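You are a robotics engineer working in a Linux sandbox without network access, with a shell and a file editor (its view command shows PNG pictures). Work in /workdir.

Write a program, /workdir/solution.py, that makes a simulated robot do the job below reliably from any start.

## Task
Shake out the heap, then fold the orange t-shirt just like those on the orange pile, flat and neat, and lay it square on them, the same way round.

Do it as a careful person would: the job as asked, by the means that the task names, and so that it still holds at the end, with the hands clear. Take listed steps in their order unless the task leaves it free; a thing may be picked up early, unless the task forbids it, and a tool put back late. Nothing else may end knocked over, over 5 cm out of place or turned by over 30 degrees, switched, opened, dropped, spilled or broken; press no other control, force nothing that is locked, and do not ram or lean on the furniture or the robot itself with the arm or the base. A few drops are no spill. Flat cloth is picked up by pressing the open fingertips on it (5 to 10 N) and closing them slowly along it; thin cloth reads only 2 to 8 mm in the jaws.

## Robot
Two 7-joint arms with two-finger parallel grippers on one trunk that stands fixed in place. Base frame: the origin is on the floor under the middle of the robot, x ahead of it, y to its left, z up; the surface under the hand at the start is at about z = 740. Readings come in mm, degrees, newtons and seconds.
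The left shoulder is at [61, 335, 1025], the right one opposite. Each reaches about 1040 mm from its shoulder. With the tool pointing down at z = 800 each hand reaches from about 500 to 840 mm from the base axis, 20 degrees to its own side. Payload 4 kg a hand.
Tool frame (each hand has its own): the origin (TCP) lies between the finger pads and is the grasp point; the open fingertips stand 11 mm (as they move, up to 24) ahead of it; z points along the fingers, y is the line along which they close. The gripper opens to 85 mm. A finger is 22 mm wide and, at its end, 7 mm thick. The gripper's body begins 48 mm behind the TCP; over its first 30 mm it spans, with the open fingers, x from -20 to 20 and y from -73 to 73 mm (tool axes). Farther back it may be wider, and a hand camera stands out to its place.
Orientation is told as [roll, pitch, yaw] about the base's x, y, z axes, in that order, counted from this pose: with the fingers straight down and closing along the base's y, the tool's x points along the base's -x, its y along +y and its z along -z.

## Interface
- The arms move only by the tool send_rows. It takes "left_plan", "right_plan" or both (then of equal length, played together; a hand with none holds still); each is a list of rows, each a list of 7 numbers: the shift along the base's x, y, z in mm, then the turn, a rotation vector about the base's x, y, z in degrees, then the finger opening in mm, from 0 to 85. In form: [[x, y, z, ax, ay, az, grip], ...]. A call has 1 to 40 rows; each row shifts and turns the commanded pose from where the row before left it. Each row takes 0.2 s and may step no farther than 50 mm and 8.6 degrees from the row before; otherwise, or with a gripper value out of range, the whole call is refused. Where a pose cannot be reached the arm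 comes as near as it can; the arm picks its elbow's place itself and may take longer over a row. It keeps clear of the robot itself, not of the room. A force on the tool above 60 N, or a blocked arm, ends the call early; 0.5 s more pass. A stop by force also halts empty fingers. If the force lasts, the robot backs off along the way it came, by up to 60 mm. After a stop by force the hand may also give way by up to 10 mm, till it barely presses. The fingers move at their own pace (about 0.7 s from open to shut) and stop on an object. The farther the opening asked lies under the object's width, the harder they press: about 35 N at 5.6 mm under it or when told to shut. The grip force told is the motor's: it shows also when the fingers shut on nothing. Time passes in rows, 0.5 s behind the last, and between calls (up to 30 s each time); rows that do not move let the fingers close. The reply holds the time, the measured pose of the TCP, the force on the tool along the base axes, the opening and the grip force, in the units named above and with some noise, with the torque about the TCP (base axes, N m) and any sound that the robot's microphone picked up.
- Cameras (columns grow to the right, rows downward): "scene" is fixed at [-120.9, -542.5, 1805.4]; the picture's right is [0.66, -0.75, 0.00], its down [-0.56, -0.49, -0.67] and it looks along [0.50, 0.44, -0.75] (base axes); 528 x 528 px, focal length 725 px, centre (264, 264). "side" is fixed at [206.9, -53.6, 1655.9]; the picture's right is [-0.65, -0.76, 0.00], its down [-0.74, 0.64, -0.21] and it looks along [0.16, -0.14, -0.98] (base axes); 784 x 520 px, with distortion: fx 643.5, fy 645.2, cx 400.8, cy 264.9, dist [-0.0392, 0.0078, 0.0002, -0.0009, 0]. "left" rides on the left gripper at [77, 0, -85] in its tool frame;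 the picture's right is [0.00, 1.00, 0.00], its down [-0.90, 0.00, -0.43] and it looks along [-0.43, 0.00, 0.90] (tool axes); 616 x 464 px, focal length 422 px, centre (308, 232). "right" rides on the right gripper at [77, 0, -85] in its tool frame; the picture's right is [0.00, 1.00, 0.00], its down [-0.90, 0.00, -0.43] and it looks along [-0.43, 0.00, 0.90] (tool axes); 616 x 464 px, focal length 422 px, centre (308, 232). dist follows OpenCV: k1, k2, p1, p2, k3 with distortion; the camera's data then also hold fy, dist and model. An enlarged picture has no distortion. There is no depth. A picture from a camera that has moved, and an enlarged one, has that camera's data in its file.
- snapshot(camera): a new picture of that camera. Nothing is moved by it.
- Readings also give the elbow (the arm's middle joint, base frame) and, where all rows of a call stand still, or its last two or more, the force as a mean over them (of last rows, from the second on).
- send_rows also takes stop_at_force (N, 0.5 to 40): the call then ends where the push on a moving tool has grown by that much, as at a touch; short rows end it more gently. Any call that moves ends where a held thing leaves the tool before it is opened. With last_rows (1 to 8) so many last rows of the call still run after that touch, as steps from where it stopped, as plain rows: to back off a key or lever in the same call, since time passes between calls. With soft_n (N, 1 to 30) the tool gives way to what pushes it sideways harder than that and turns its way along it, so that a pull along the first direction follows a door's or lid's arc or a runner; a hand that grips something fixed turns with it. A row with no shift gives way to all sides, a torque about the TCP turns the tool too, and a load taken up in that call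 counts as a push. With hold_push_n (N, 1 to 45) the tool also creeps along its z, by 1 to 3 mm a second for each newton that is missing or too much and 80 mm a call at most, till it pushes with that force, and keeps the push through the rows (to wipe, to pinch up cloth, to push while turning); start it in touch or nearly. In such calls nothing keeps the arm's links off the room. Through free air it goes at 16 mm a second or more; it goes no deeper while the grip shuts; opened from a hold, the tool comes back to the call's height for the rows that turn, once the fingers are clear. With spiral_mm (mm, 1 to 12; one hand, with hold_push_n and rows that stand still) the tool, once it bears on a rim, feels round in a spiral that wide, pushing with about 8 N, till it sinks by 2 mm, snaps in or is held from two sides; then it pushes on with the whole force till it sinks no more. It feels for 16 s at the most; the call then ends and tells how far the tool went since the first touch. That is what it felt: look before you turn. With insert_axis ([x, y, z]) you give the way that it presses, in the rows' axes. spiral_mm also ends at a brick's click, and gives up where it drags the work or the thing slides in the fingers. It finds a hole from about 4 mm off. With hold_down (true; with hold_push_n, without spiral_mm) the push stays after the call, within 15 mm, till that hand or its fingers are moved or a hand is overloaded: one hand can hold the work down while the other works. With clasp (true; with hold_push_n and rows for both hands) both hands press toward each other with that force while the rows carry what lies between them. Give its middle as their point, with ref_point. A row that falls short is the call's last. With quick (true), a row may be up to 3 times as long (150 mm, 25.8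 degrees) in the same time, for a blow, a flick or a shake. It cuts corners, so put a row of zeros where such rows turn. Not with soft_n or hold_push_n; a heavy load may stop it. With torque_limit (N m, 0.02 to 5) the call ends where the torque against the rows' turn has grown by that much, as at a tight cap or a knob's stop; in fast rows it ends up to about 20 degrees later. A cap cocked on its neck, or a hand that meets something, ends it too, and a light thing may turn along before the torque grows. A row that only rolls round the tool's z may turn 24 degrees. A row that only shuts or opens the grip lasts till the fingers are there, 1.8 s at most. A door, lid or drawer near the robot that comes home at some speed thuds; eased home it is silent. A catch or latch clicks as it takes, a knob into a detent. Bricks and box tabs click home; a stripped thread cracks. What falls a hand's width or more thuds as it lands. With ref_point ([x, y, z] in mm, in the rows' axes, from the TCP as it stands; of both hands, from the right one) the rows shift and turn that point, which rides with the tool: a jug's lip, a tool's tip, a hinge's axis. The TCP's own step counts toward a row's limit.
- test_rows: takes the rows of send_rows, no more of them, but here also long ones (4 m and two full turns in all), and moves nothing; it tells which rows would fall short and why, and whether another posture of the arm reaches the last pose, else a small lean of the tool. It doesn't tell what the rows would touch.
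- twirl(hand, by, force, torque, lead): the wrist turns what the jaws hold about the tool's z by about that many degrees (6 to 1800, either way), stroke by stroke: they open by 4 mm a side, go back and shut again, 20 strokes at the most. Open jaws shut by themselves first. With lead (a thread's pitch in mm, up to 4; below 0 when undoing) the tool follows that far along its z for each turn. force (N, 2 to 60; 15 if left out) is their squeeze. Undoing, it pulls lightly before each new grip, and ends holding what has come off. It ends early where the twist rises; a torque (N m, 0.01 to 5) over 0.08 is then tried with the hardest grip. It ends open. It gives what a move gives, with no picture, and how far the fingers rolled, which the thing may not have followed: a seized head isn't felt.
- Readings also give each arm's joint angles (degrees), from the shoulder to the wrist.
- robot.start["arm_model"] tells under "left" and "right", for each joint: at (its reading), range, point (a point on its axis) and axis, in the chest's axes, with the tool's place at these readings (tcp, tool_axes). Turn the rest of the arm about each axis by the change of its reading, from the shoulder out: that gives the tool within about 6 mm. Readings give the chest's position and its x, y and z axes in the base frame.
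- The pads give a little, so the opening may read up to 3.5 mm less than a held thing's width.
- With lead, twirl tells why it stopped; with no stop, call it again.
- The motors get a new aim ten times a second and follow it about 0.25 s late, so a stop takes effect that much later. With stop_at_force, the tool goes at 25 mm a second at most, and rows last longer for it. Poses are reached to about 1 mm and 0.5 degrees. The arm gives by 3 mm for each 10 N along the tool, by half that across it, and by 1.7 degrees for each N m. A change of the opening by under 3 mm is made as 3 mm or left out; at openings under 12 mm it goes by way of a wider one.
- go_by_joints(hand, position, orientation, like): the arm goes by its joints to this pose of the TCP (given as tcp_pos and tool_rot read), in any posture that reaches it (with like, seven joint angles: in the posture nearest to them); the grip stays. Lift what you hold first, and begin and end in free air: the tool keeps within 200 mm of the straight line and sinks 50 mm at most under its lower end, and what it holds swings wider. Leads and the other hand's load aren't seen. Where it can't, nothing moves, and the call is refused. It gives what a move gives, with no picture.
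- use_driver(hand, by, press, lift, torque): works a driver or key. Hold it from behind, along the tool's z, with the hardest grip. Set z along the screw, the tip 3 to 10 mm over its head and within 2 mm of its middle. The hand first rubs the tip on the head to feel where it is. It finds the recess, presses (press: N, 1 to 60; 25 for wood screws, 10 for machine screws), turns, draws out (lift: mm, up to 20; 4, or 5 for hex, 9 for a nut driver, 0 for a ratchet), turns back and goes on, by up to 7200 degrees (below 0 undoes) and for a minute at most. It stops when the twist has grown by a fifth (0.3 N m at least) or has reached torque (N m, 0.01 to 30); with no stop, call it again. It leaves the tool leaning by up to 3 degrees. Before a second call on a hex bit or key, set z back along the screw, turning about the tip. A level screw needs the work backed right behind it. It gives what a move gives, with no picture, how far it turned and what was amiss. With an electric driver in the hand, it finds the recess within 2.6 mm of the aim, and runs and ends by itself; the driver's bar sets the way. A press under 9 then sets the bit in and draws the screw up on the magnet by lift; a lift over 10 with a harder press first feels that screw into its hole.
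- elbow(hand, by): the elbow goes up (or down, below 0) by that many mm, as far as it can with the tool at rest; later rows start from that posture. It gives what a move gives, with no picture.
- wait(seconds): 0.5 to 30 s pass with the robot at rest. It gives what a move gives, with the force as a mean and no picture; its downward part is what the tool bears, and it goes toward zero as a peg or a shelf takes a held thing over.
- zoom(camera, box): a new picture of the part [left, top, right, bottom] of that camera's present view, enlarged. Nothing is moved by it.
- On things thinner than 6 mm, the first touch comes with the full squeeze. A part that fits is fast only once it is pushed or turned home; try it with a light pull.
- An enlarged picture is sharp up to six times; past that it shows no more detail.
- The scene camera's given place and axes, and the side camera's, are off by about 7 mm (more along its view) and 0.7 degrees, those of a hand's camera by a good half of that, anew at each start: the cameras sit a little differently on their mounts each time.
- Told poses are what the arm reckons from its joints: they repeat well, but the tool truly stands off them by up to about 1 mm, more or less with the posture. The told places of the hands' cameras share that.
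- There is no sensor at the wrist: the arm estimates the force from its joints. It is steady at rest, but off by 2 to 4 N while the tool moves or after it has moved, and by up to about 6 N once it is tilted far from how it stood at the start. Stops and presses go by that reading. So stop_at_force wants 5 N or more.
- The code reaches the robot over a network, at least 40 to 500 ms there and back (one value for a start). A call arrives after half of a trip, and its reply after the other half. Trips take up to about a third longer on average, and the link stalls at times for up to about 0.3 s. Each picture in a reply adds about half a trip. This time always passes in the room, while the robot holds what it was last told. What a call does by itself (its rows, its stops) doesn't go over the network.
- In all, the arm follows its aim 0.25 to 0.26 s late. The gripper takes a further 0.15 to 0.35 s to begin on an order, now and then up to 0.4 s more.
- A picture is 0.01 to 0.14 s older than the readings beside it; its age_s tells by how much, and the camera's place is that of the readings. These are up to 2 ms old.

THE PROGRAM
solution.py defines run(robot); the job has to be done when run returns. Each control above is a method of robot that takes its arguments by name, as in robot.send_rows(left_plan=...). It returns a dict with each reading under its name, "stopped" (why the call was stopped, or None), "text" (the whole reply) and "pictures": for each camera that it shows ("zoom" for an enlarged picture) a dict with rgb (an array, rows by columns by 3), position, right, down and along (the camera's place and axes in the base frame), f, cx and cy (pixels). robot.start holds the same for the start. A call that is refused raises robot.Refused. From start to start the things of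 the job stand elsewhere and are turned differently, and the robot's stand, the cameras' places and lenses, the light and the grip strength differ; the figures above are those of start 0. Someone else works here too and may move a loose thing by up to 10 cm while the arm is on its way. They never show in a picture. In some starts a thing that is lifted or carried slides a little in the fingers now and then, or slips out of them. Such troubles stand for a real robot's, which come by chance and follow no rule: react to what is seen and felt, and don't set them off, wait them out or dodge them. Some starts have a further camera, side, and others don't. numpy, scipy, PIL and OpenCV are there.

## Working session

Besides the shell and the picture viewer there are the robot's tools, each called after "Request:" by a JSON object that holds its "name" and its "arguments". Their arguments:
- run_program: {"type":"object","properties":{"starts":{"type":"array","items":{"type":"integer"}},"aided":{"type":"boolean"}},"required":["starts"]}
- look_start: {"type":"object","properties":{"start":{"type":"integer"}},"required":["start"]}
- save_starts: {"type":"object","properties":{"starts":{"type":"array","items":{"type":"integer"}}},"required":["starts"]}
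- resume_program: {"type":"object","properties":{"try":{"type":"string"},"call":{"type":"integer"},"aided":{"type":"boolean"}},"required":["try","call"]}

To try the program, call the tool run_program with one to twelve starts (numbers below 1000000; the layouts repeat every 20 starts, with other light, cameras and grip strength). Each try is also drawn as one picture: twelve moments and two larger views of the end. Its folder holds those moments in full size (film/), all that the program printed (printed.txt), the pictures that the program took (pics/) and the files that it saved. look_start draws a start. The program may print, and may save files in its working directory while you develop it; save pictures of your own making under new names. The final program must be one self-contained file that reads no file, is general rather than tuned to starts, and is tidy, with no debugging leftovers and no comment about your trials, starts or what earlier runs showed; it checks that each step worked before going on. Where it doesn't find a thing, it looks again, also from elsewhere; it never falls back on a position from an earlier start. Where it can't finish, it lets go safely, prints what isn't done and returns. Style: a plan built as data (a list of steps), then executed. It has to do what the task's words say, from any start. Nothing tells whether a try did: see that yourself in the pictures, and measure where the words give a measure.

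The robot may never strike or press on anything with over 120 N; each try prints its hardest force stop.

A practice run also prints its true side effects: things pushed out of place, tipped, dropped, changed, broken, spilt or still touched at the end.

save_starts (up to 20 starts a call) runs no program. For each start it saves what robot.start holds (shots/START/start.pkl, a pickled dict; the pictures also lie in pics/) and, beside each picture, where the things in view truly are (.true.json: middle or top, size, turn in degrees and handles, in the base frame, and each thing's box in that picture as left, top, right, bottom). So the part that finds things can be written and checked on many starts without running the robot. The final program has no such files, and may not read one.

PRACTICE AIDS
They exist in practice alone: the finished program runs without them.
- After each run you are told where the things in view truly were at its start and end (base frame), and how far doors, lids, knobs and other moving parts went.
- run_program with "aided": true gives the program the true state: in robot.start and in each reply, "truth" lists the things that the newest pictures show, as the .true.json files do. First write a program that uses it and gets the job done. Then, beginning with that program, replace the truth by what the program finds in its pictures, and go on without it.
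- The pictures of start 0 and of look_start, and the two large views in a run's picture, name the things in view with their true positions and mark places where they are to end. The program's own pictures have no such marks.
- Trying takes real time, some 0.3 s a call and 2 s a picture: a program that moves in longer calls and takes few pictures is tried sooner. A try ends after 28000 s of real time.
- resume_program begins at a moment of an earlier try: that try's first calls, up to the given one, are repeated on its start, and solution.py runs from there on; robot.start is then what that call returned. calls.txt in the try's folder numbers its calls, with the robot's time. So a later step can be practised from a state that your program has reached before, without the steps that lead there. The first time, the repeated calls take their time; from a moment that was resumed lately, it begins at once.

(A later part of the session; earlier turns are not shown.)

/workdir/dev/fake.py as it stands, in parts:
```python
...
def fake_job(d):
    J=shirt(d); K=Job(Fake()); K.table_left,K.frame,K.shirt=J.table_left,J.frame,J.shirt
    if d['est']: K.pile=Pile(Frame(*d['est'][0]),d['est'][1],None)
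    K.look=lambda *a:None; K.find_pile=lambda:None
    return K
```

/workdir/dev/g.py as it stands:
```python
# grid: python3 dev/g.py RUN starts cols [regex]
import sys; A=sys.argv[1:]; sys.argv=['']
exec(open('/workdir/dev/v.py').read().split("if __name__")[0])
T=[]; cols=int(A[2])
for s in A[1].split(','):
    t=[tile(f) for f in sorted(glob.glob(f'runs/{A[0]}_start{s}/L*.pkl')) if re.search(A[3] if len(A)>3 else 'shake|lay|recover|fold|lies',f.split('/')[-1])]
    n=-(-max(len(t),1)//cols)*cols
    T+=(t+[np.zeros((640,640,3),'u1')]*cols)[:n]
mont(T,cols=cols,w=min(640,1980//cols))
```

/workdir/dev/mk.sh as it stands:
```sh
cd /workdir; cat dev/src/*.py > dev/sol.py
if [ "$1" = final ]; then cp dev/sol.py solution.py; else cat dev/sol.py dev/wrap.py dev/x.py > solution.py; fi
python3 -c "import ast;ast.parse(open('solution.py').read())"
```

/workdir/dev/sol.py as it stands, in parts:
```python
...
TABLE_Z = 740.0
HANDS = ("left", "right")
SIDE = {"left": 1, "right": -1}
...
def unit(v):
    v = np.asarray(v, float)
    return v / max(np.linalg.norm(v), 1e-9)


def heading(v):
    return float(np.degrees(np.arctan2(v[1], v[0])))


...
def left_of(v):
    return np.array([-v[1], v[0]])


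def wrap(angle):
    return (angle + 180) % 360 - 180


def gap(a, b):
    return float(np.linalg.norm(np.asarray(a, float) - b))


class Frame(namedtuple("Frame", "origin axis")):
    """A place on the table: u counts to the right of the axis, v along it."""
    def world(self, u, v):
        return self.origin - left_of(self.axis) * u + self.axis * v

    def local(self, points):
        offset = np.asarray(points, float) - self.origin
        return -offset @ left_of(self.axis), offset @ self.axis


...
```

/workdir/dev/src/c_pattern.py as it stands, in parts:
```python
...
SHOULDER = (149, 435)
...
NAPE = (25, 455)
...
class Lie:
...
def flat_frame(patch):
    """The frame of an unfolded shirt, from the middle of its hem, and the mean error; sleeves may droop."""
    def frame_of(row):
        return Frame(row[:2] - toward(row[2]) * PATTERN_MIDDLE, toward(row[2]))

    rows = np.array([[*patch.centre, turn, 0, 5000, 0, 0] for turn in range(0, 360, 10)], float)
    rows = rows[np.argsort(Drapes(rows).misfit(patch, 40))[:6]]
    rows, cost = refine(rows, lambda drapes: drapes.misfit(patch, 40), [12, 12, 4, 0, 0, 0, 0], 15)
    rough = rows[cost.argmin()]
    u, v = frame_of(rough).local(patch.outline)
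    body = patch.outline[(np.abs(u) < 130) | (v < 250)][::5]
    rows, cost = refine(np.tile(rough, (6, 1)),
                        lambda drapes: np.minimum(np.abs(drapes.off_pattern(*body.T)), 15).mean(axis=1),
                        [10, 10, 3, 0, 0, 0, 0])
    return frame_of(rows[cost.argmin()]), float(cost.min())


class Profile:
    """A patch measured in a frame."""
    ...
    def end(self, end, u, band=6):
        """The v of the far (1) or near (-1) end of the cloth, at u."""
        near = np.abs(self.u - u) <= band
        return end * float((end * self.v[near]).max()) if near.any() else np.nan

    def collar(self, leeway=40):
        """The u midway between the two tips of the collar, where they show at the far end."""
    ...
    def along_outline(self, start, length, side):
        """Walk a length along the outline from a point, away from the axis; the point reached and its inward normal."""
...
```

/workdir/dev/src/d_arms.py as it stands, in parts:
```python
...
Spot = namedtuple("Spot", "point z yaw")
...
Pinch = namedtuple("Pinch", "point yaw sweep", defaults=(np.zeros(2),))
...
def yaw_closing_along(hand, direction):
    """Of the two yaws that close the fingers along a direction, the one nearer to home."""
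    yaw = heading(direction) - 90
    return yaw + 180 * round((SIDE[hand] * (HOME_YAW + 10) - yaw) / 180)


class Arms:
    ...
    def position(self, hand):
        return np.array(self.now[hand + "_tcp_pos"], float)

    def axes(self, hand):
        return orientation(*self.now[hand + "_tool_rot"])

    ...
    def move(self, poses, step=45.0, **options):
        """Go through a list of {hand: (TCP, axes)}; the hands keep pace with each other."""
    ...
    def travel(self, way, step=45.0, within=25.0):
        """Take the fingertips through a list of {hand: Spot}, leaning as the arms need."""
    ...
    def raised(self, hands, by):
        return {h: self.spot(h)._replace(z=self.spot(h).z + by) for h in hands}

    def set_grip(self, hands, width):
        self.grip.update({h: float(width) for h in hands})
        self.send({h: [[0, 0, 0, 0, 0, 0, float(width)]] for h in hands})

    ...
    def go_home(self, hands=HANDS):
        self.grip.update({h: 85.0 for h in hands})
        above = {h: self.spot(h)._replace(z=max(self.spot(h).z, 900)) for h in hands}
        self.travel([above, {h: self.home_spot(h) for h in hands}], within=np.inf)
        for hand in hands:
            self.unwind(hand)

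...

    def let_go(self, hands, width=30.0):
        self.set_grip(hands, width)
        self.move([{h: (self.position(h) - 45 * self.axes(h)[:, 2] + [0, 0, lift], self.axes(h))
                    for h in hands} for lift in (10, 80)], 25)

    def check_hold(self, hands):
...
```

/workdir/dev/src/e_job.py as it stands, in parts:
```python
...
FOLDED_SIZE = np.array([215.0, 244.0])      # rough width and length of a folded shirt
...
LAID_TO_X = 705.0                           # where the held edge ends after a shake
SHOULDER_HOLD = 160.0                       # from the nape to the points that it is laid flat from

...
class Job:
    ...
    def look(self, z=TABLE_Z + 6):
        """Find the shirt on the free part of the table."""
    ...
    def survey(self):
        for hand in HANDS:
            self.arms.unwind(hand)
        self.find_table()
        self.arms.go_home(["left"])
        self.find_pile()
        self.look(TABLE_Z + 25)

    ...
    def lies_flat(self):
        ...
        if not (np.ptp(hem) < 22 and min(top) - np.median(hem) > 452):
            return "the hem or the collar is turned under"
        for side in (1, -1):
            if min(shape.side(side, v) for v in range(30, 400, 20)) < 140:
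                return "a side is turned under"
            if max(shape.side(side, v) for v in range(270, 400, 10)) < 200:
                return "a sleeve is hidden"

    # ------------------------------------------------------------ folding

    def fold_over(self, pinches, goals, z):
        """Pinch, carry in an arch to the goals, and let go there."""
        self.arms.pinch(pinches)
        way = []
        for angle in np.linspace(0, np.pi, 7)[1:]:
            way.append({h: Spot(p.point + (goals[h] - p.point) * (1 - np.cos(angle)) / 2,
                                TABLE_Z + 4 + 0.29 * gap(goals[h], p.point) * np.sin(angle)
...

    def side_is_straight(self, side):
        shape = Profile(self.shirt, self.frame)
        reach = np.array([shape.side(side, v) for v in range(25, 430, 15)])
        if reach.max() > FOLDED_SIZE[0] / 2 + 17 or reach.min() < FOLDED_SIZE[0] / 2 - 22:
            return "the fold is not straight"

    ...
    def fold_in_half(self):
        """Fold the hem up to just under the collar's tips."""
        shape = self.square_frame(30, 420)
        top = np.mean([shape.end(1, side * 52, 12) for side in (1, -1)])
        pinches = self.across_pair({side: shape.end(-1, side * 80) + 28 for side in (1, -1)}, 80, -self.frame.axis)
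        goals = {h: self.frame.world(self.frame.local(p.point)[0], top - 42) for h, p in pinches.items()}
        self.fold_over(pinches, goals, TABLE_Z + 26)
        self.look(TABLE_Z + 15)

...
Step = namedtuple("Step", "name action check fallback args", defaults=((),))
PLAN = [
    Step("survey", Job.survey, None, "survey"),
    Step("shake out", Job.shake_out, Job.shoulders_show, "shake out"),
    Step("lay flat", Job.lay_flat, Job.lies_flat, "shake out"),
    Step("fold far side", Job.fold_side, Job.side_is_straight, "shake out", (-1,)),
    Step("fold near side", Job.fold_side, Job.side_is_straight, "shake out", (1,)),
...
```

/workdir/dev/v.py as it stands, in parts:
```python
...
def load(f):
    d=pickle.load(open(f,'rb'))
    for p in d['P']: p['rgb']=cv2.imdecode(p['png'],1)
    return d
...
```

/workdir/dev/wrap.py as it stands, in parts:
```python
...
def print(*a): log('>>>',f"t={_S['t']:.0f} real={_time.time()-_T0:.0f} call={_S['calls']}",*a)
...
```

View /workdir/dev/o.jpg

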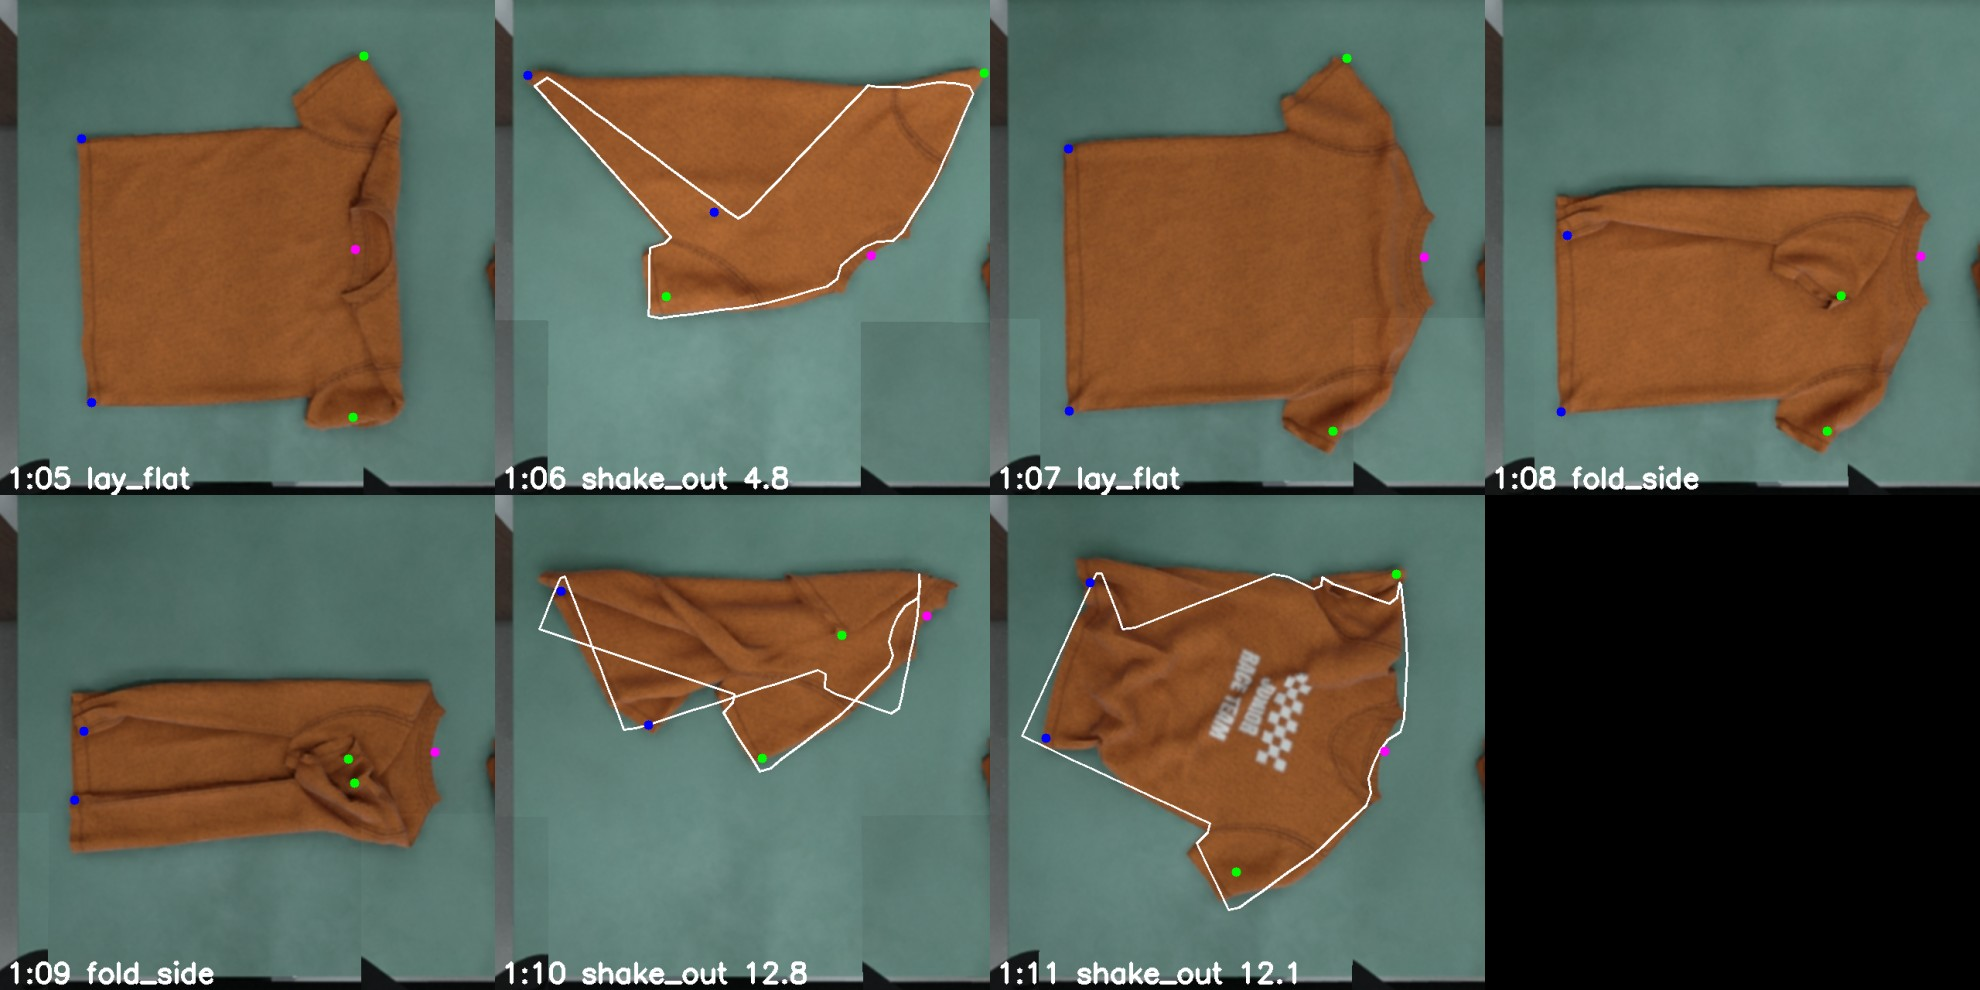

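```bash
cd /workdir && for r in 005 006 007 008 009; do echo "=== $r"; diff <(cat runs/${r}_start1/solution.py) /dev/null | awk '/^< def run\(/{f=1} f' | sed 's/^< //' | cut -c1-220 | head -70; done
```

```text
=== 005
def run(robot):
    b=Bot3(robot); b.yc=yc=0
    A,B=np.array([608.,208]),np.array([424.,-2]); D=np.linalg.norm(A-B); f=ang(A-B)-90
    b.off=dict(left=90,right=-90)
    b.pinch(dict(left=(A,90+f),right=(B,-90+f)),w=30)
    D=282
    b.carry([b.pair((A+B)/2,f,D,830),b.pair([480,60],-60,D,1100),b.pair([490,100],-90,D,1250)])
    b.shake(SG,1)
    b.snap('scene','hang'); b.snap('side','hang'); log(b.truth)
    b.carry([b.pair([490,330],-90,D,1240),b.pair([490,220],-90,D,1160),b.pair([490,50],-90,D,1000),b.pair([490,-130],-90,D,810),b.pair([490,-200],-90,D,750)],tag='lay')
    b.release(SG)
    b.home()
    b.look('flat')
=== 006
def run(robot):
    b=Bot3(robot); b.yc=yc=0
    b.snap('side')
    A=np.array
    tug(b,dict(left=(A([632.,192]),0),right=(A([343.,180]),-180)),dict(left=[637,196],right=[322,194]))
    tug(b,dict(left=(A([280.,-118]),180),right=(A([708.,-128]),0)),dict(left=[232,-140],right=[727,-140]))
    b.look('flat')
=== 007
def run(robot):
    b=Bot4(robot); b.yc=yc=0
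    X=A([1.,0]); Y=A([0,1.])
    tg=dict(left=(A([622.,197]),X,90),right=(A([722.,-135]),X,-90))
    b.nip(tg); b.fold(tg,A([586.,0]),X); b.release(tg); b.home(); b.look('far')
    tg=dict(left=(A([342.,190]),-X,90),right=(A([250.,-130]),-X,-90))
    b.nip(tg); b.fold(tg,A([378.,0]),-X,z1=760); b.release(tg); b.home(); b.look('near')
=== 008
def run(robot):
    b=Bot4(robot); b.yc=yc=0
    X=A([1.,0]); Y=A([0,1.])
    tg=dict(left=(A([560.,-197]),-Y,180),right=(A([402.,-205]),-X,-90))
    b.nip(tg); b.fold(tg,A([0,-8.]),-Y,hi=.55,z1=768,step=30)
    b.snap('side','held')
    b.path(**{h:[(None,None,30)] for h in tg},tag='open')
    b.path(**{h:[(b.pos(h)+[0,55,0],None,30,5),(b.pos(h)+[0,65,70],None,30,3),(b.pos(h)+[0,40*SG[h],150],None,30)] for h in tg},tag='wipe')
    b.home(); b.look('half')
    b.path(left=[([480,330,830],ori(0,-30,90),85)]); b.snap('left','sideview'); b.home()
=== 009
def run(robot):
    b=Bot4(robot); b.yc=yc=0; b.yw=dict(left=b.yaw('left'),right=b.yaw('right'))
    h='right'; c=A([478.,135])
    b.grip[h]=85
    b.carry([{h:([*c,860],-60)},{h:([*c,800],-60)}])
    b.path(right=[(b.pos(h)-[0,0,65],None,85)],step=5,stop_at_force=6,tag='touch')
    p=b.pos(h)
    b.path(right=[(None,None,85,2),([480,-10,p[2]],ori(0,0,-135),85,16)],hold_push_n=6,tag='place slide')
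    b.path(right=[(b.pos(h)+[0,0,100],None,85)]); b.home(); b.look('slid')
```

```bash
cd /workdir && cat dev/fake.py; cat dev/mont.py; ls start0 start0/pics; ls runs | tr '\n' ' '
```

```text
# offline smoke test: a kinematics-free stand-in robot that replays saved looks
import sys; sys.argv=['']
exec(open('/workdir/dev/v.py').read().split("if __name__")[0])
class Fake:
    class Refused(Exception): pass
    def __init__(s):
        s.p={h:pose_for(h,Arms.home_spot(h)) for h in HANDS}; s.g={h:85 for h in HANDS}; s.start=s.rd(); s.n=0
    def rd(s):
        d=dict(stopped=None,t=0,text='')
        for h in HANDS:
            d[h+'_tcp_pos']=list(s.p[h][0]); d[h+'_tool_rot']=list(Rotation.from_matrix(s.p[h][1]@DOWN).as_euler('xyz',degrees=True))
            d[h+'_grip_width']=max(s.g[h],3.5); d[h+'_force']=[0,0,0]; d[h+'_joint angles']=HOME_JOINTS
        return d
    def send_rows(s,**k):
        s.n+=1
        for h in HANDS:
            rows=k.get(h+'_plan') or []
            assert len(rows)<=40
            for r in rows:
                m=3 if k.get('quick') else 1
                assert np.linalg.norm(r[:3])<=50*m and np.linalg.norm(r[3:6])<=8.6*m and 0<=r[6]<=85,r
                s.p[h]=(s.p[h][0]+r[:3],Rotation.from_rotvec(r[3:6],degrees=True).as_matrix()@s.p[h][1]); s.g[h]=r[6]
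        return s.rd()
    def go_by_joints(s,hand,position,orientation,like):
        s.p[hand]=(np.array(position),globals()['orientation'](*orientation)); return s.rd()
    def wait(s,seconds): return s.rd()
def fake_job(d):
    J=shirt(d); K=Job(Fake()); K.table_left,K.frame,K.shirt=J.table_left,J.frame,J.shirt
    if d['est']: K.pile=Pile(Frame(*d['est'][0]),d['est'][1],None)
    K.look=lambda *a:None; K.find_pile=lambda:None
    return K
import sys, cv2, numpy as np, os
def mont(files,out='/workdir/dev/o.jpg',cols=3,w=616,h=None):
    ims=[]
    for f in files:
        im=cv2.imread(f) if isinstance(f,str) else f
        if h is None: h=int(w*im.shape[0]/im.shape[1])
        k=min(w/im.shape[1],h/im.shape[0]); t=cv2.resize(im,None,fx=k,fy=k,interpolation=cv2.INTER_AREA)[:h,:w]
        o=np.zeros((h,w,3),np.uint8); o[:t.shape[0],:t.shape[1]]=t
        if isinstance(f,str): cv2.putText(o,os.path.basename(f)[:-4],(4,14),0,.5,(0,255,255),1)
        ims.append(o)
    while len(ims)%cols: ims.append(np.zeros((h,w,3),np.uint8))
    cv2.imwrite(out,np.vstack([np.hstack(ims[i:i+cols]) for i in range(0,len(ims),cols)]),[cv2.IMWRITE_JPEG_QUALITY,90])
if __name__=='__main__':
    mont(sys.argv[3:],cols=int(sys.argv[1]),w=int(sys.argv[2]))
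start0:
pics

start0/pics:
000_left.json
000_left.png
000_right.json
000_right.png
000_scene.json
000_scene.png
000_side.json
000_side.png
002_start0 003_start0 003_start1 003_start2 003_start7 004_start0 004_start1 004_start11 004_start14 004_start17 004_start18 004_start2 004_start3 004_start4 004_start7 004_start8 004_start9 005_start1 006_start1 007_start1 008_start1 009_start1 010_start1 011_start1 012_start1 013_start1 014_start0 014_start1 014_start11 014_start14 014_start15 014_start18 014_start2 014_start3 014_start4 014_start7 014_start8 014_start9 015_start9 016_start0 016_start1 016_start11 016_start14 016_start15 016_start18 016_start2 016_start3 016_start4 016_start7 016_start8 016_start9 017_start0 018_start0 018_start1 018_start11 018_start14 018_start15 018_start18 018_start2 018_start3 018_start4 018_start7 018_start8 018_start9 019_start3 019_start8 020_start8 021_start1 
```

```bash
cd /workdir && grep -n "def tug" -A22 runs/006_start1/solution.py | cut -c1-220; python3 dev/mont.py 3 660 runs/005_start1/top03_flat.jpg runs/006_start1/top01_flat.jpg runs/007_start1/top*.jpg runs/008_start1/top*.jpg; ls runs/007_start1 runs/008_start1 runs/013_start1
```

```text
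191:def tug(b,tg,to):
192-    b.pinch(tg,w=30)
193-    b.carry([{h:([*tg[h][0],760],tg[h][1]) for h in tg},{h:([*to[h],757],tg[h][1]) for h in tg},{h:([*to[h],748],tg[h][1]) for h in tg}],step=15,tag='tug')
194-    b.release(tg); b.home()
195-def run(robot):
196-    b=Bot3(robot); b.yc=yc=0
197-    b.snap('side')
198-    A=np.array
199-    tug(b,dict(left=(A([632.,192]),0),right=(A([343.,180]),-180)),dict(left=[637,196],right=[322,194]))
200-    tug(b,dict(left=(A([280.,-118]),180),right=(A([708.,-128]),0)),dict(left=[232,-140],right=[727,-140]))
201-    b.look('flat')
runs/007_start1:
calls.txt
film
film.png
log.txt
look01_far.pkl
look02_near.pkl
pics
printed.txt
solution.py
top01_far.jpg
top02_near.jpg

runs/008_start1:
calls.txt
film
film.png
log.txt
look02_half.pkl
p01_held.jpg
p03_sideview.jpg
pics
printed.txt
solution.py
top02_half.jpg

runs/013_start1:
calls.txt
film
film.png
log.txt
p01_held.jpg
p02_over.jpg
p03_down.jpg
p04_pile.jpg
p05_pileside.jpg
pics
printed.txt
solution.py
```

View /workdir/dev/o.jpg

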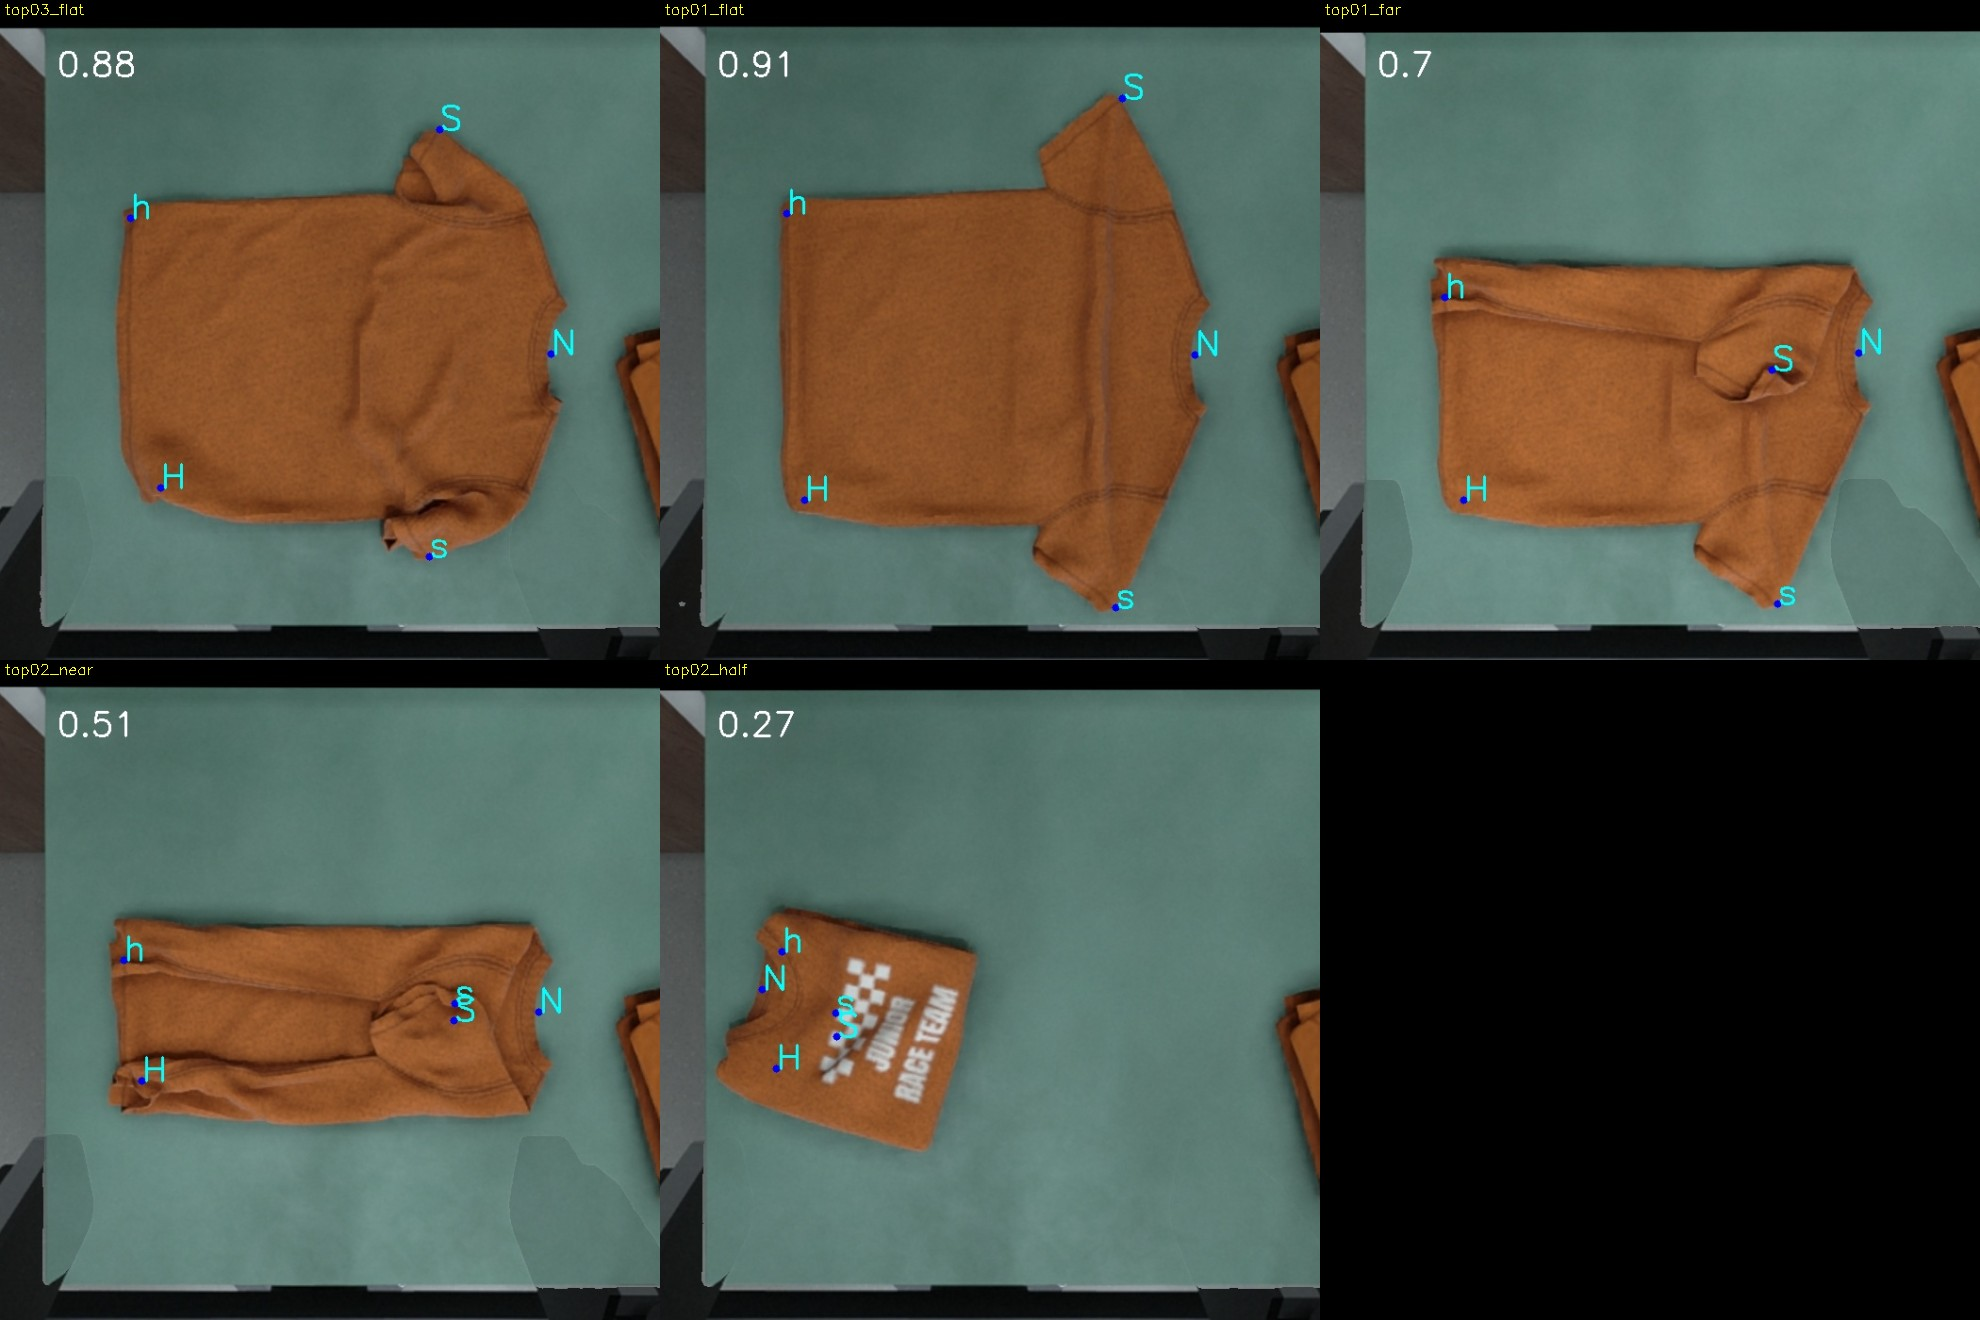

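View /workdir/start0/pics/000_scene.png

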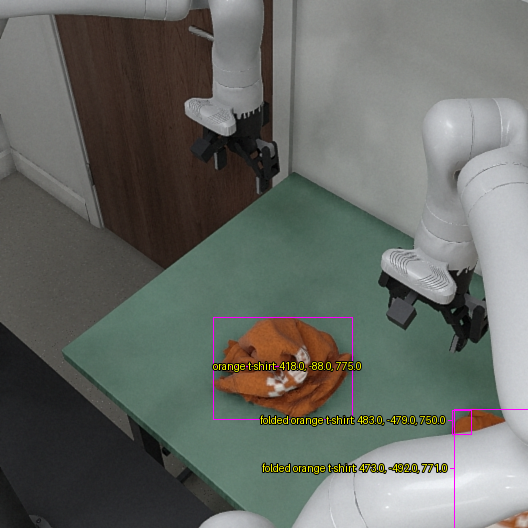

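```bash
cd /workdir && python3 - <<'EOF'
import re
p='dev/src/c_pattern.py'; s=open(p).read()
s=s.replace('''    return frame_of(rows[cost.argmin()]), float(cost.min())

''','''    shape = Profile(patch, frame_of(rows[cost.argmin()]))
    hem = np.nanmedian([shape.end(-1, u) for u in range(-110, 111, 22)])
    middle = np.median([shape.side(1, v) - shape.side(-1, v) for v in range(30, 200, 10)]) / 2
    origin = shape.frame.world(middle, hem)
    return Frame(origin, unit(shape.frame.world(shape.collar(24), NAPE[1]) - origin)), float(cost.min())

''')
open(p,'w').write(s)

p='dev/src/d_arms.py'; s=open(p).read()
s=s.replace('''    def let_go(self, hands, width=30.0):
        self.set_grip(hands, width)
        self.move([{h: (self.position(h) - 45 * self.axes(h)[:, 2] + [0, 0, lift], self.axes(h))
                    for h in hands} for lift in (10, 80)], 25)
''','''    def let_go(self, hands, width=30.0, stroke=(0, 0)):
        """Open, stroke the pinched edge down in a level direction if one is given, and draw back."""
        self.set_grip(hands, width)
        self.move([{h: (self.position(h) - back * self.axes(h)[:, 2] + [*stroke, lift], self.axes(h))
                    for h in hands} for back, lift in ((0, 2), (45, 10), (45, 80))], 20)
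''')
open(p,'w').write(s)

p='dev/src/e_job.py'; s=open(p).read()
s=s.replace("SHOULDER_HOLD = 160.0 ","SHOULDER_HOLD = 140.0 ")
a=s.index("    # ------------------------------------------------------------ folding"); b=s.index("    def side_is_straight")
s=s[:a]+'''    def sleeve_hold(self, side, down_the_arm, inset):
        """A point just inside the upper edge of a sleeve, and the way inward there."""
        shoulder = self.frame.world(side * SHOULDER[0], SHOULDER[1])
        point, inward = Profile(self.shirt, self.frame).along_outline(shoulder, down_the_arm, side)
        return point + inset * inward, inward

    def spread_sleeves(self):
        """Pull both sleeves out against each other, if either one droops."""
        shape = Profile(self.shirt, self.frame)
        if min(shape.u.max(), -shape.u.min()) > 255:
            return
        pinches, goals = {}, {}
        for hand, side in SIDE.items():
            point, inward = self.sleeve_hold(side, 105, 16)
            yaw = side * 180 + heading(self.frame.axis) + 90
            droop = wrap(heading(inward) - heading(self.frame.axis) - 180 + side * 30)
            pinches[hand] = Pinch(point, yaw + np.clip(droop, -45, 45))
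            goals[hand] = Spot(self.frame.world(side * 230, 367), TABLE_Z + 8, yaw)
        self.arms.pinch(pinches, 30)
        self.arms.travel([self.arms.raised(HANDS, 20), {h: g._replace(z=g.z + 9) for h, g in goals.items()}, goals], 15)
        self.arms.let_go(HANDS)
        self.arms.go_home()
        self.look()

    # ------------------------------------------------------------ folding

    def fold_over(self, pinches, goals, heights):
        """Pinch, carry in an arch to the goals, and let go at these heights above the table."""
        self.arms.pinch(pinches)
        way = []
        for angle in np.linspace(0, np.pi, 7)[1:]:
            way.append({h: Spot(p.point + (goals[h] - p.point) * (1 - np.cos(angle)) / 2,
                                TABLE_Z + 4 + 0.29 * gap(goals[h], p.point) * np.sin(angle)
                                + (heights[h] - 4) * min(angle, 1), p.yaw) for h, p in pinches.items()})
        self.arms.travel(way, 25)
        self.arms.let_go(pinches, 28, -40 * pinches["left"].sweep)
        self.arms.go_home()

    def fold_side(self, side):
        """Fold one side with its sleeve onto the back."""
        frame, shape = self.frame, Profile(self.shirt, self.frame)
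        outward = -left_of(frame.axis) * side
        hem_v = shape.end(-1, side * 125) + 25
        hem_u = shape.side(side, hem_v) - 24
        on_sleeve = self.sleeve_hold(side, 122, 22)[0]
        sleeve_u, sleeve_v = np.abs(frame.local(on_sleeve))
        pinches = {"left": Pinch(frame.world(side * hem_u, hem_v), yaw_closing_along("left", outward), outward),
                   "right": Pinch(on_sleeve, yaw_closing_along("right", outward), outward)}
        goals = {"left": frame.world(side * (FOLDED_SIZE[0] - hem_u), hem_v),
                 "right": frame.world(side * (FOLDED_SIZE[0] - sleeve_u), sleeve_v)}
        self.fold_over(pinches, goals, {"left": 16, "right": 18 if side < 0 else 27})
        self.look(TABLE_Z + 8)

'''+s[b:]
s=s.replace("self.fold_over(pinches, goals, TABLE_Z + 26)","self.fold_over(pinches, goals, dict.fromkeys(HANDS, 28))")
s=s.replace('''    Step("fold far side"''','''    Step("spread sleeves", Job.spread_sleeves, Job.lies_flat, "shake out"),
    Step("fold far side"''')
open(p,'w').write(s)
EOF
bash dev/mk.sh; cat > dev/t.py <<'EOF'
exec(open('/workdir/dev/fake.py').read())
T=[]
for f in ['runs/021_start1/L07_lay_flat.pkl']:
    d=load(f); K=fake_job(d); print(K.lies_flat(), K.frame, d['truth']['own_corners'],d['truth']['neck'])
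    sh=Profile(K.shirt,K.frame); print(sh.u.max(),sh.u.min(),sh.v.max())
    print([ (round(sh.side(1,v)),round(sh.side(-1,v))) for v in range(10,460,30)])
    for s in(1,-1):
        p,i=K.sleeve_hold(s,105,16); print(s,K.frame.local(p),heading(i), wrap(heading(i) - heading(K.frame.axis) - 180 + s * 30))
    op=K.arms.pinch
    def pinch(p,*a): print(p); op(p,*a)
    K.arms.pinch=pinch
    K.spread_sleeves(); K.fold_side(-1); K.fold_side(1)
d=load('runs/021_start1/L09_fold_side.pkl'); K=fake_job(d); op=K.arms.pinch; K.arms.pinch=pinch; K.fold_in_half()
EOF
python3 dev/t.py
```

```text
None Frame(origin=array([465.8, 217.2]), axis=array([ 0., -1.])) [[288.0, 213.0, 750.0], [627.0, 214.0, 753.0], [744.0, -146.0, 744.0], [262.0, -128.0, 749.0]] [487.0, -246.0, 742.0]
243.02251570458586 -263.3530843203618 476.72301849622846
[(178, 165), (177, 169), (176, 169), (175, 170), (174, 169), (173, 169), (173, 169), (172, 168), (171, 169), (217, 171), (236, 228), (240, 251), (208, 262), (188, 227), (136, 188)]
1 (np.float64(196.81108962630148), np.float64(344.987407313577)) 37.53224709321605 -24.713242010334653
-1 (np.float64(-231.90420126441788), np.float64(370.98835839729355)) 128.25679241357898 6.011303310028268
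{'left': Pinch(point=array([ 282.7, -135.3]), yaw=np.float64(157.53224709321606), sweep=array([0., 0.])), 'right': Pinch(point=array([ 712.1, -144.4]), yaw=np.float64(-171.74320758642102), sweep=array([0., 0.]))}
{'left': Pinch(point=array([609.8, 195. ]), yaw=92.2454891035507, sweep=array([1., 0.])), 'right': Pinch(point=array([ 717.2, -134.7]), yaw=-87.7545108964493, sweep=array([1., 0.]))}
{'left': Pinch(point=array([313.2, 189.1]), yaw=92.24548910355065, sweep=array([-1., -0.])), 'right': Pinch(point=array([ 268.7, -119.1]), yaw=-87.75451089644935, sweep=array([-1., -0.]))}
{'left': Pinch(point=array([388.5, 196.1]), yaw=179.21189491208895, sweep=array([-0.,  1.])), 'right': Pinch(point=array([548.7, 193.9]), yaw=-180.78810508791105, sweep=array([-0.,  1.]))}
```

```bash
cd /workdir && cat > dev/x.py <<'EOF'
def _run(R):
    job=Job(R)
    job.survey(); job.look(); print('flat',job.lies_flat())
    for st in PLAN[3:]:
        st.action(job,*st.args); print(st.name, st.check(job,*st.args))
    job.arms.travel([{'right':Spot(job.pile.frame.world(0,-200),950,-180)}]); R.snapshot(camera='right'); job.arms.go_home()
EOF
bash dev/mk.sh
```

```text
(no output)
```

Request:
{"name": "resume_program", "arguments": {"try": "005_start1", "call": 104, "aided": true}}

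```text
start 1: the program ran to its end; ended at 421 s after 93 calls; force stops 0; side effects: club tee is still touched; picture: runs/022_start1/film.png
truly, at the start (base frame, mm): orange t-shirt middle [417.0, -16.0, 777.0], its own corners (two of the hem, then the upper outer ends) [[405.0, 52.0, 742.0], [435.0, 8.0, 742.0], [427.0, -127.0, 741.0], [354.0, -2.0, 745.0]], the middle of its top edge [410.0, -50.0, 797.0], 16% lying open; folded orange t-shirt middle [404.0, -440.0, 771.0], turned -77.0 degrees; folded orange t-shirt middle [415.0, -427.0, 750.0], turned -80.0 degrees
truly, at the end (base frame, mm): orange t-shirt middle [463.0, -188.0, 845.0], its own corners (two of the hem, then the upper outer ends) [[373.0, -204.0, 767.0], [522.0, -238.0, 765.0], [415.0, -167.0, 795.0], [479.0, -194.0, 824.0]], the middle of its top edge [472.0, -230.0, 742.0], 11% lying open; folded orange t-shirt middle [404.0, -440.0, 771.0], turned -77.0 degrees; folded orange t-shirt middle [415.0, -427.0, 750.0], turned -80.0 degrees
 line 450, in travel
    raise Setback("a hand fell short of its aim")
<run_path>.Setback: a hand fell short of its aim

t 421.1
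```

```bash
cd /workdir; python3 dev/g.py 022 1 4 '_run|sleev|fold|lies'; grep -v TRUTH runs/022_start1/log.txt | tail -32 | cut -c1-330; grep '>>>' runs/022_start1/log.txt
```

```text
#79  look_down<look_down<look<fold_in_half t=395.1 r=647  | l [ 456   35 1270] [   0   25 -180] F[-2.3, -0.6, 0.6] w85.3 j[ 24  18 -40  52  34  98 -52] 
#81  set_grip<look_down<look_down<look<fold_in_half t=397.9 r=649  | l [ 456   35 1270] [   0   25 -180] F[-2.2, -0.6, 0.5] w0.0 j[ 24  18 -40  52  34  98 -52] 
#83  travel<look<fold_in_half t=401.0 r=651  | l [ 430  245 1043] [  1   0 130] F[-0.3, -1.6, -0.4] w85.3 j[-27  18 -52  94  14  76  23] 
>>> t=401 real=651 call=83 fold in half the folded shirt measures 239 by 249
#84  travel<look_down<look_down<find_pile<stack t=402.8 r=651  | r [ 384 -472 1022] [   0    0 -150] F[-1.7, -1.5, -1.6] w85.3 j[-38   9 -17 102   3  70  51] 
#85  look_down<look_down<find_pile<stack t=404.5 r=652  | r [ 369 -442 1100] [   0   25 -180] F[-0.4, 0.4, 0.2] w85.3 j[-49 -14 -12 113 -20  61  44] 
#87  set_grip<look_down<look_down<find_pile<stack t=406.6 r=653  | r [ 370 -442 1100] [   0   25 -180] F[-0.3, 0.6, 0.1] w0.0 j[-49 -14 -12 113 -20  61  44] 
#89  travel<go_home<find_pile<stack t=410.3 r=655  | r [ 399 -500 1022] [   0    0 -110] F[0.0, -0.5, -1.1] w85.3 j[-52  14 -32  98   8  71  88] 
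#90  travel<pinch<stack t=415.1 r=660  | l [375 -60 785] [  0   0 176] F[-1.2, -0.4, 0.6] w45.1 j[ 34  48 -29  93  30  47 -72] | r [535 -71 788] [  0   0 176] F[-2.2, -0.2, -1.4] w45.1 j[ 26  48  -4  85   4  47 -35] 
#91  pinch<stack t=416.9 r=667  | l [375 -61 771] [  0   0 176] F[-0.8, -0.9, 1.3] w45.6 j[ 34  49 -28  94  30  44 -72] | r [536 -70 771] [  0   0 176] F[-2.7, -1.4, -0.3] w45.1 j[ 26  49  -4  86   4  45 -35] 
#92  pinch<stack t=418.6 r=675  | l [376 -81 772] [  0   0 176] F[-0.1, 1.9, 10.0] w3.1 j[ 36  50 -28  90  30  46 -72] | r [537 -88 773] [  0   0 176] F[-0.3, 3.9, 10.5] w5.7 j[ 24  48  -4  88   4  44 -34] 
#93  travel<stack t=421.1 r=686  | l [ 373 -164  961] [  0   0 177] F[-0.8, -0.2, -0.2] w3.1 j[ 44  45 -32  60  22  80 -68] | r [ 532 -184  970] [  0   0 177] F[0.2, 0.8, -2.6] w5.7 j[ 14  29  -4  82   3  69 -23] ['left hand out of reach, approached as far as the arm can: row 9 (row 9: the arm would meet the other arm; short by 
Traceback (most recent call last):
  File "solution.py", line 1064, in run
    _run(R)
    ~~~~^^^
  File "solution.py", line 1072, in _run
    st.action(job,*st.args); print(st.name, st.check(job,*st.args))
    ~~~~~~~~~^^^^^^^^^^^^^^
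  File "solution.py", line 935, in stack
    self.arms.travel([at(centre + self.frame.axis * 15, turn, TABLE_Z + 95),
    ~~~~~~~~~~~~~~~~^^^^^^^^^^^^^^^^^^^^^^^^^^^^^^^^^^^^^^^^^^^^^^^^^^^^^^^^
  File "solution.py", line 450, in travel
    raise Setback("a hand fell short of its aim")
<run_path>.Setback: a hand fell short of its aim

>>> t=262 real=435 call=31 flat None
>>> t=304 real=510 call=44 spread sleeves a side is turned under
>>> t=335 real=553 call=57 fold far side None
>>> t=366 real=598 call=70 fold near side the fold is not straight
>>> t=401 real=651 call=83 fold in half the folded shirt measures 239 by 249
```

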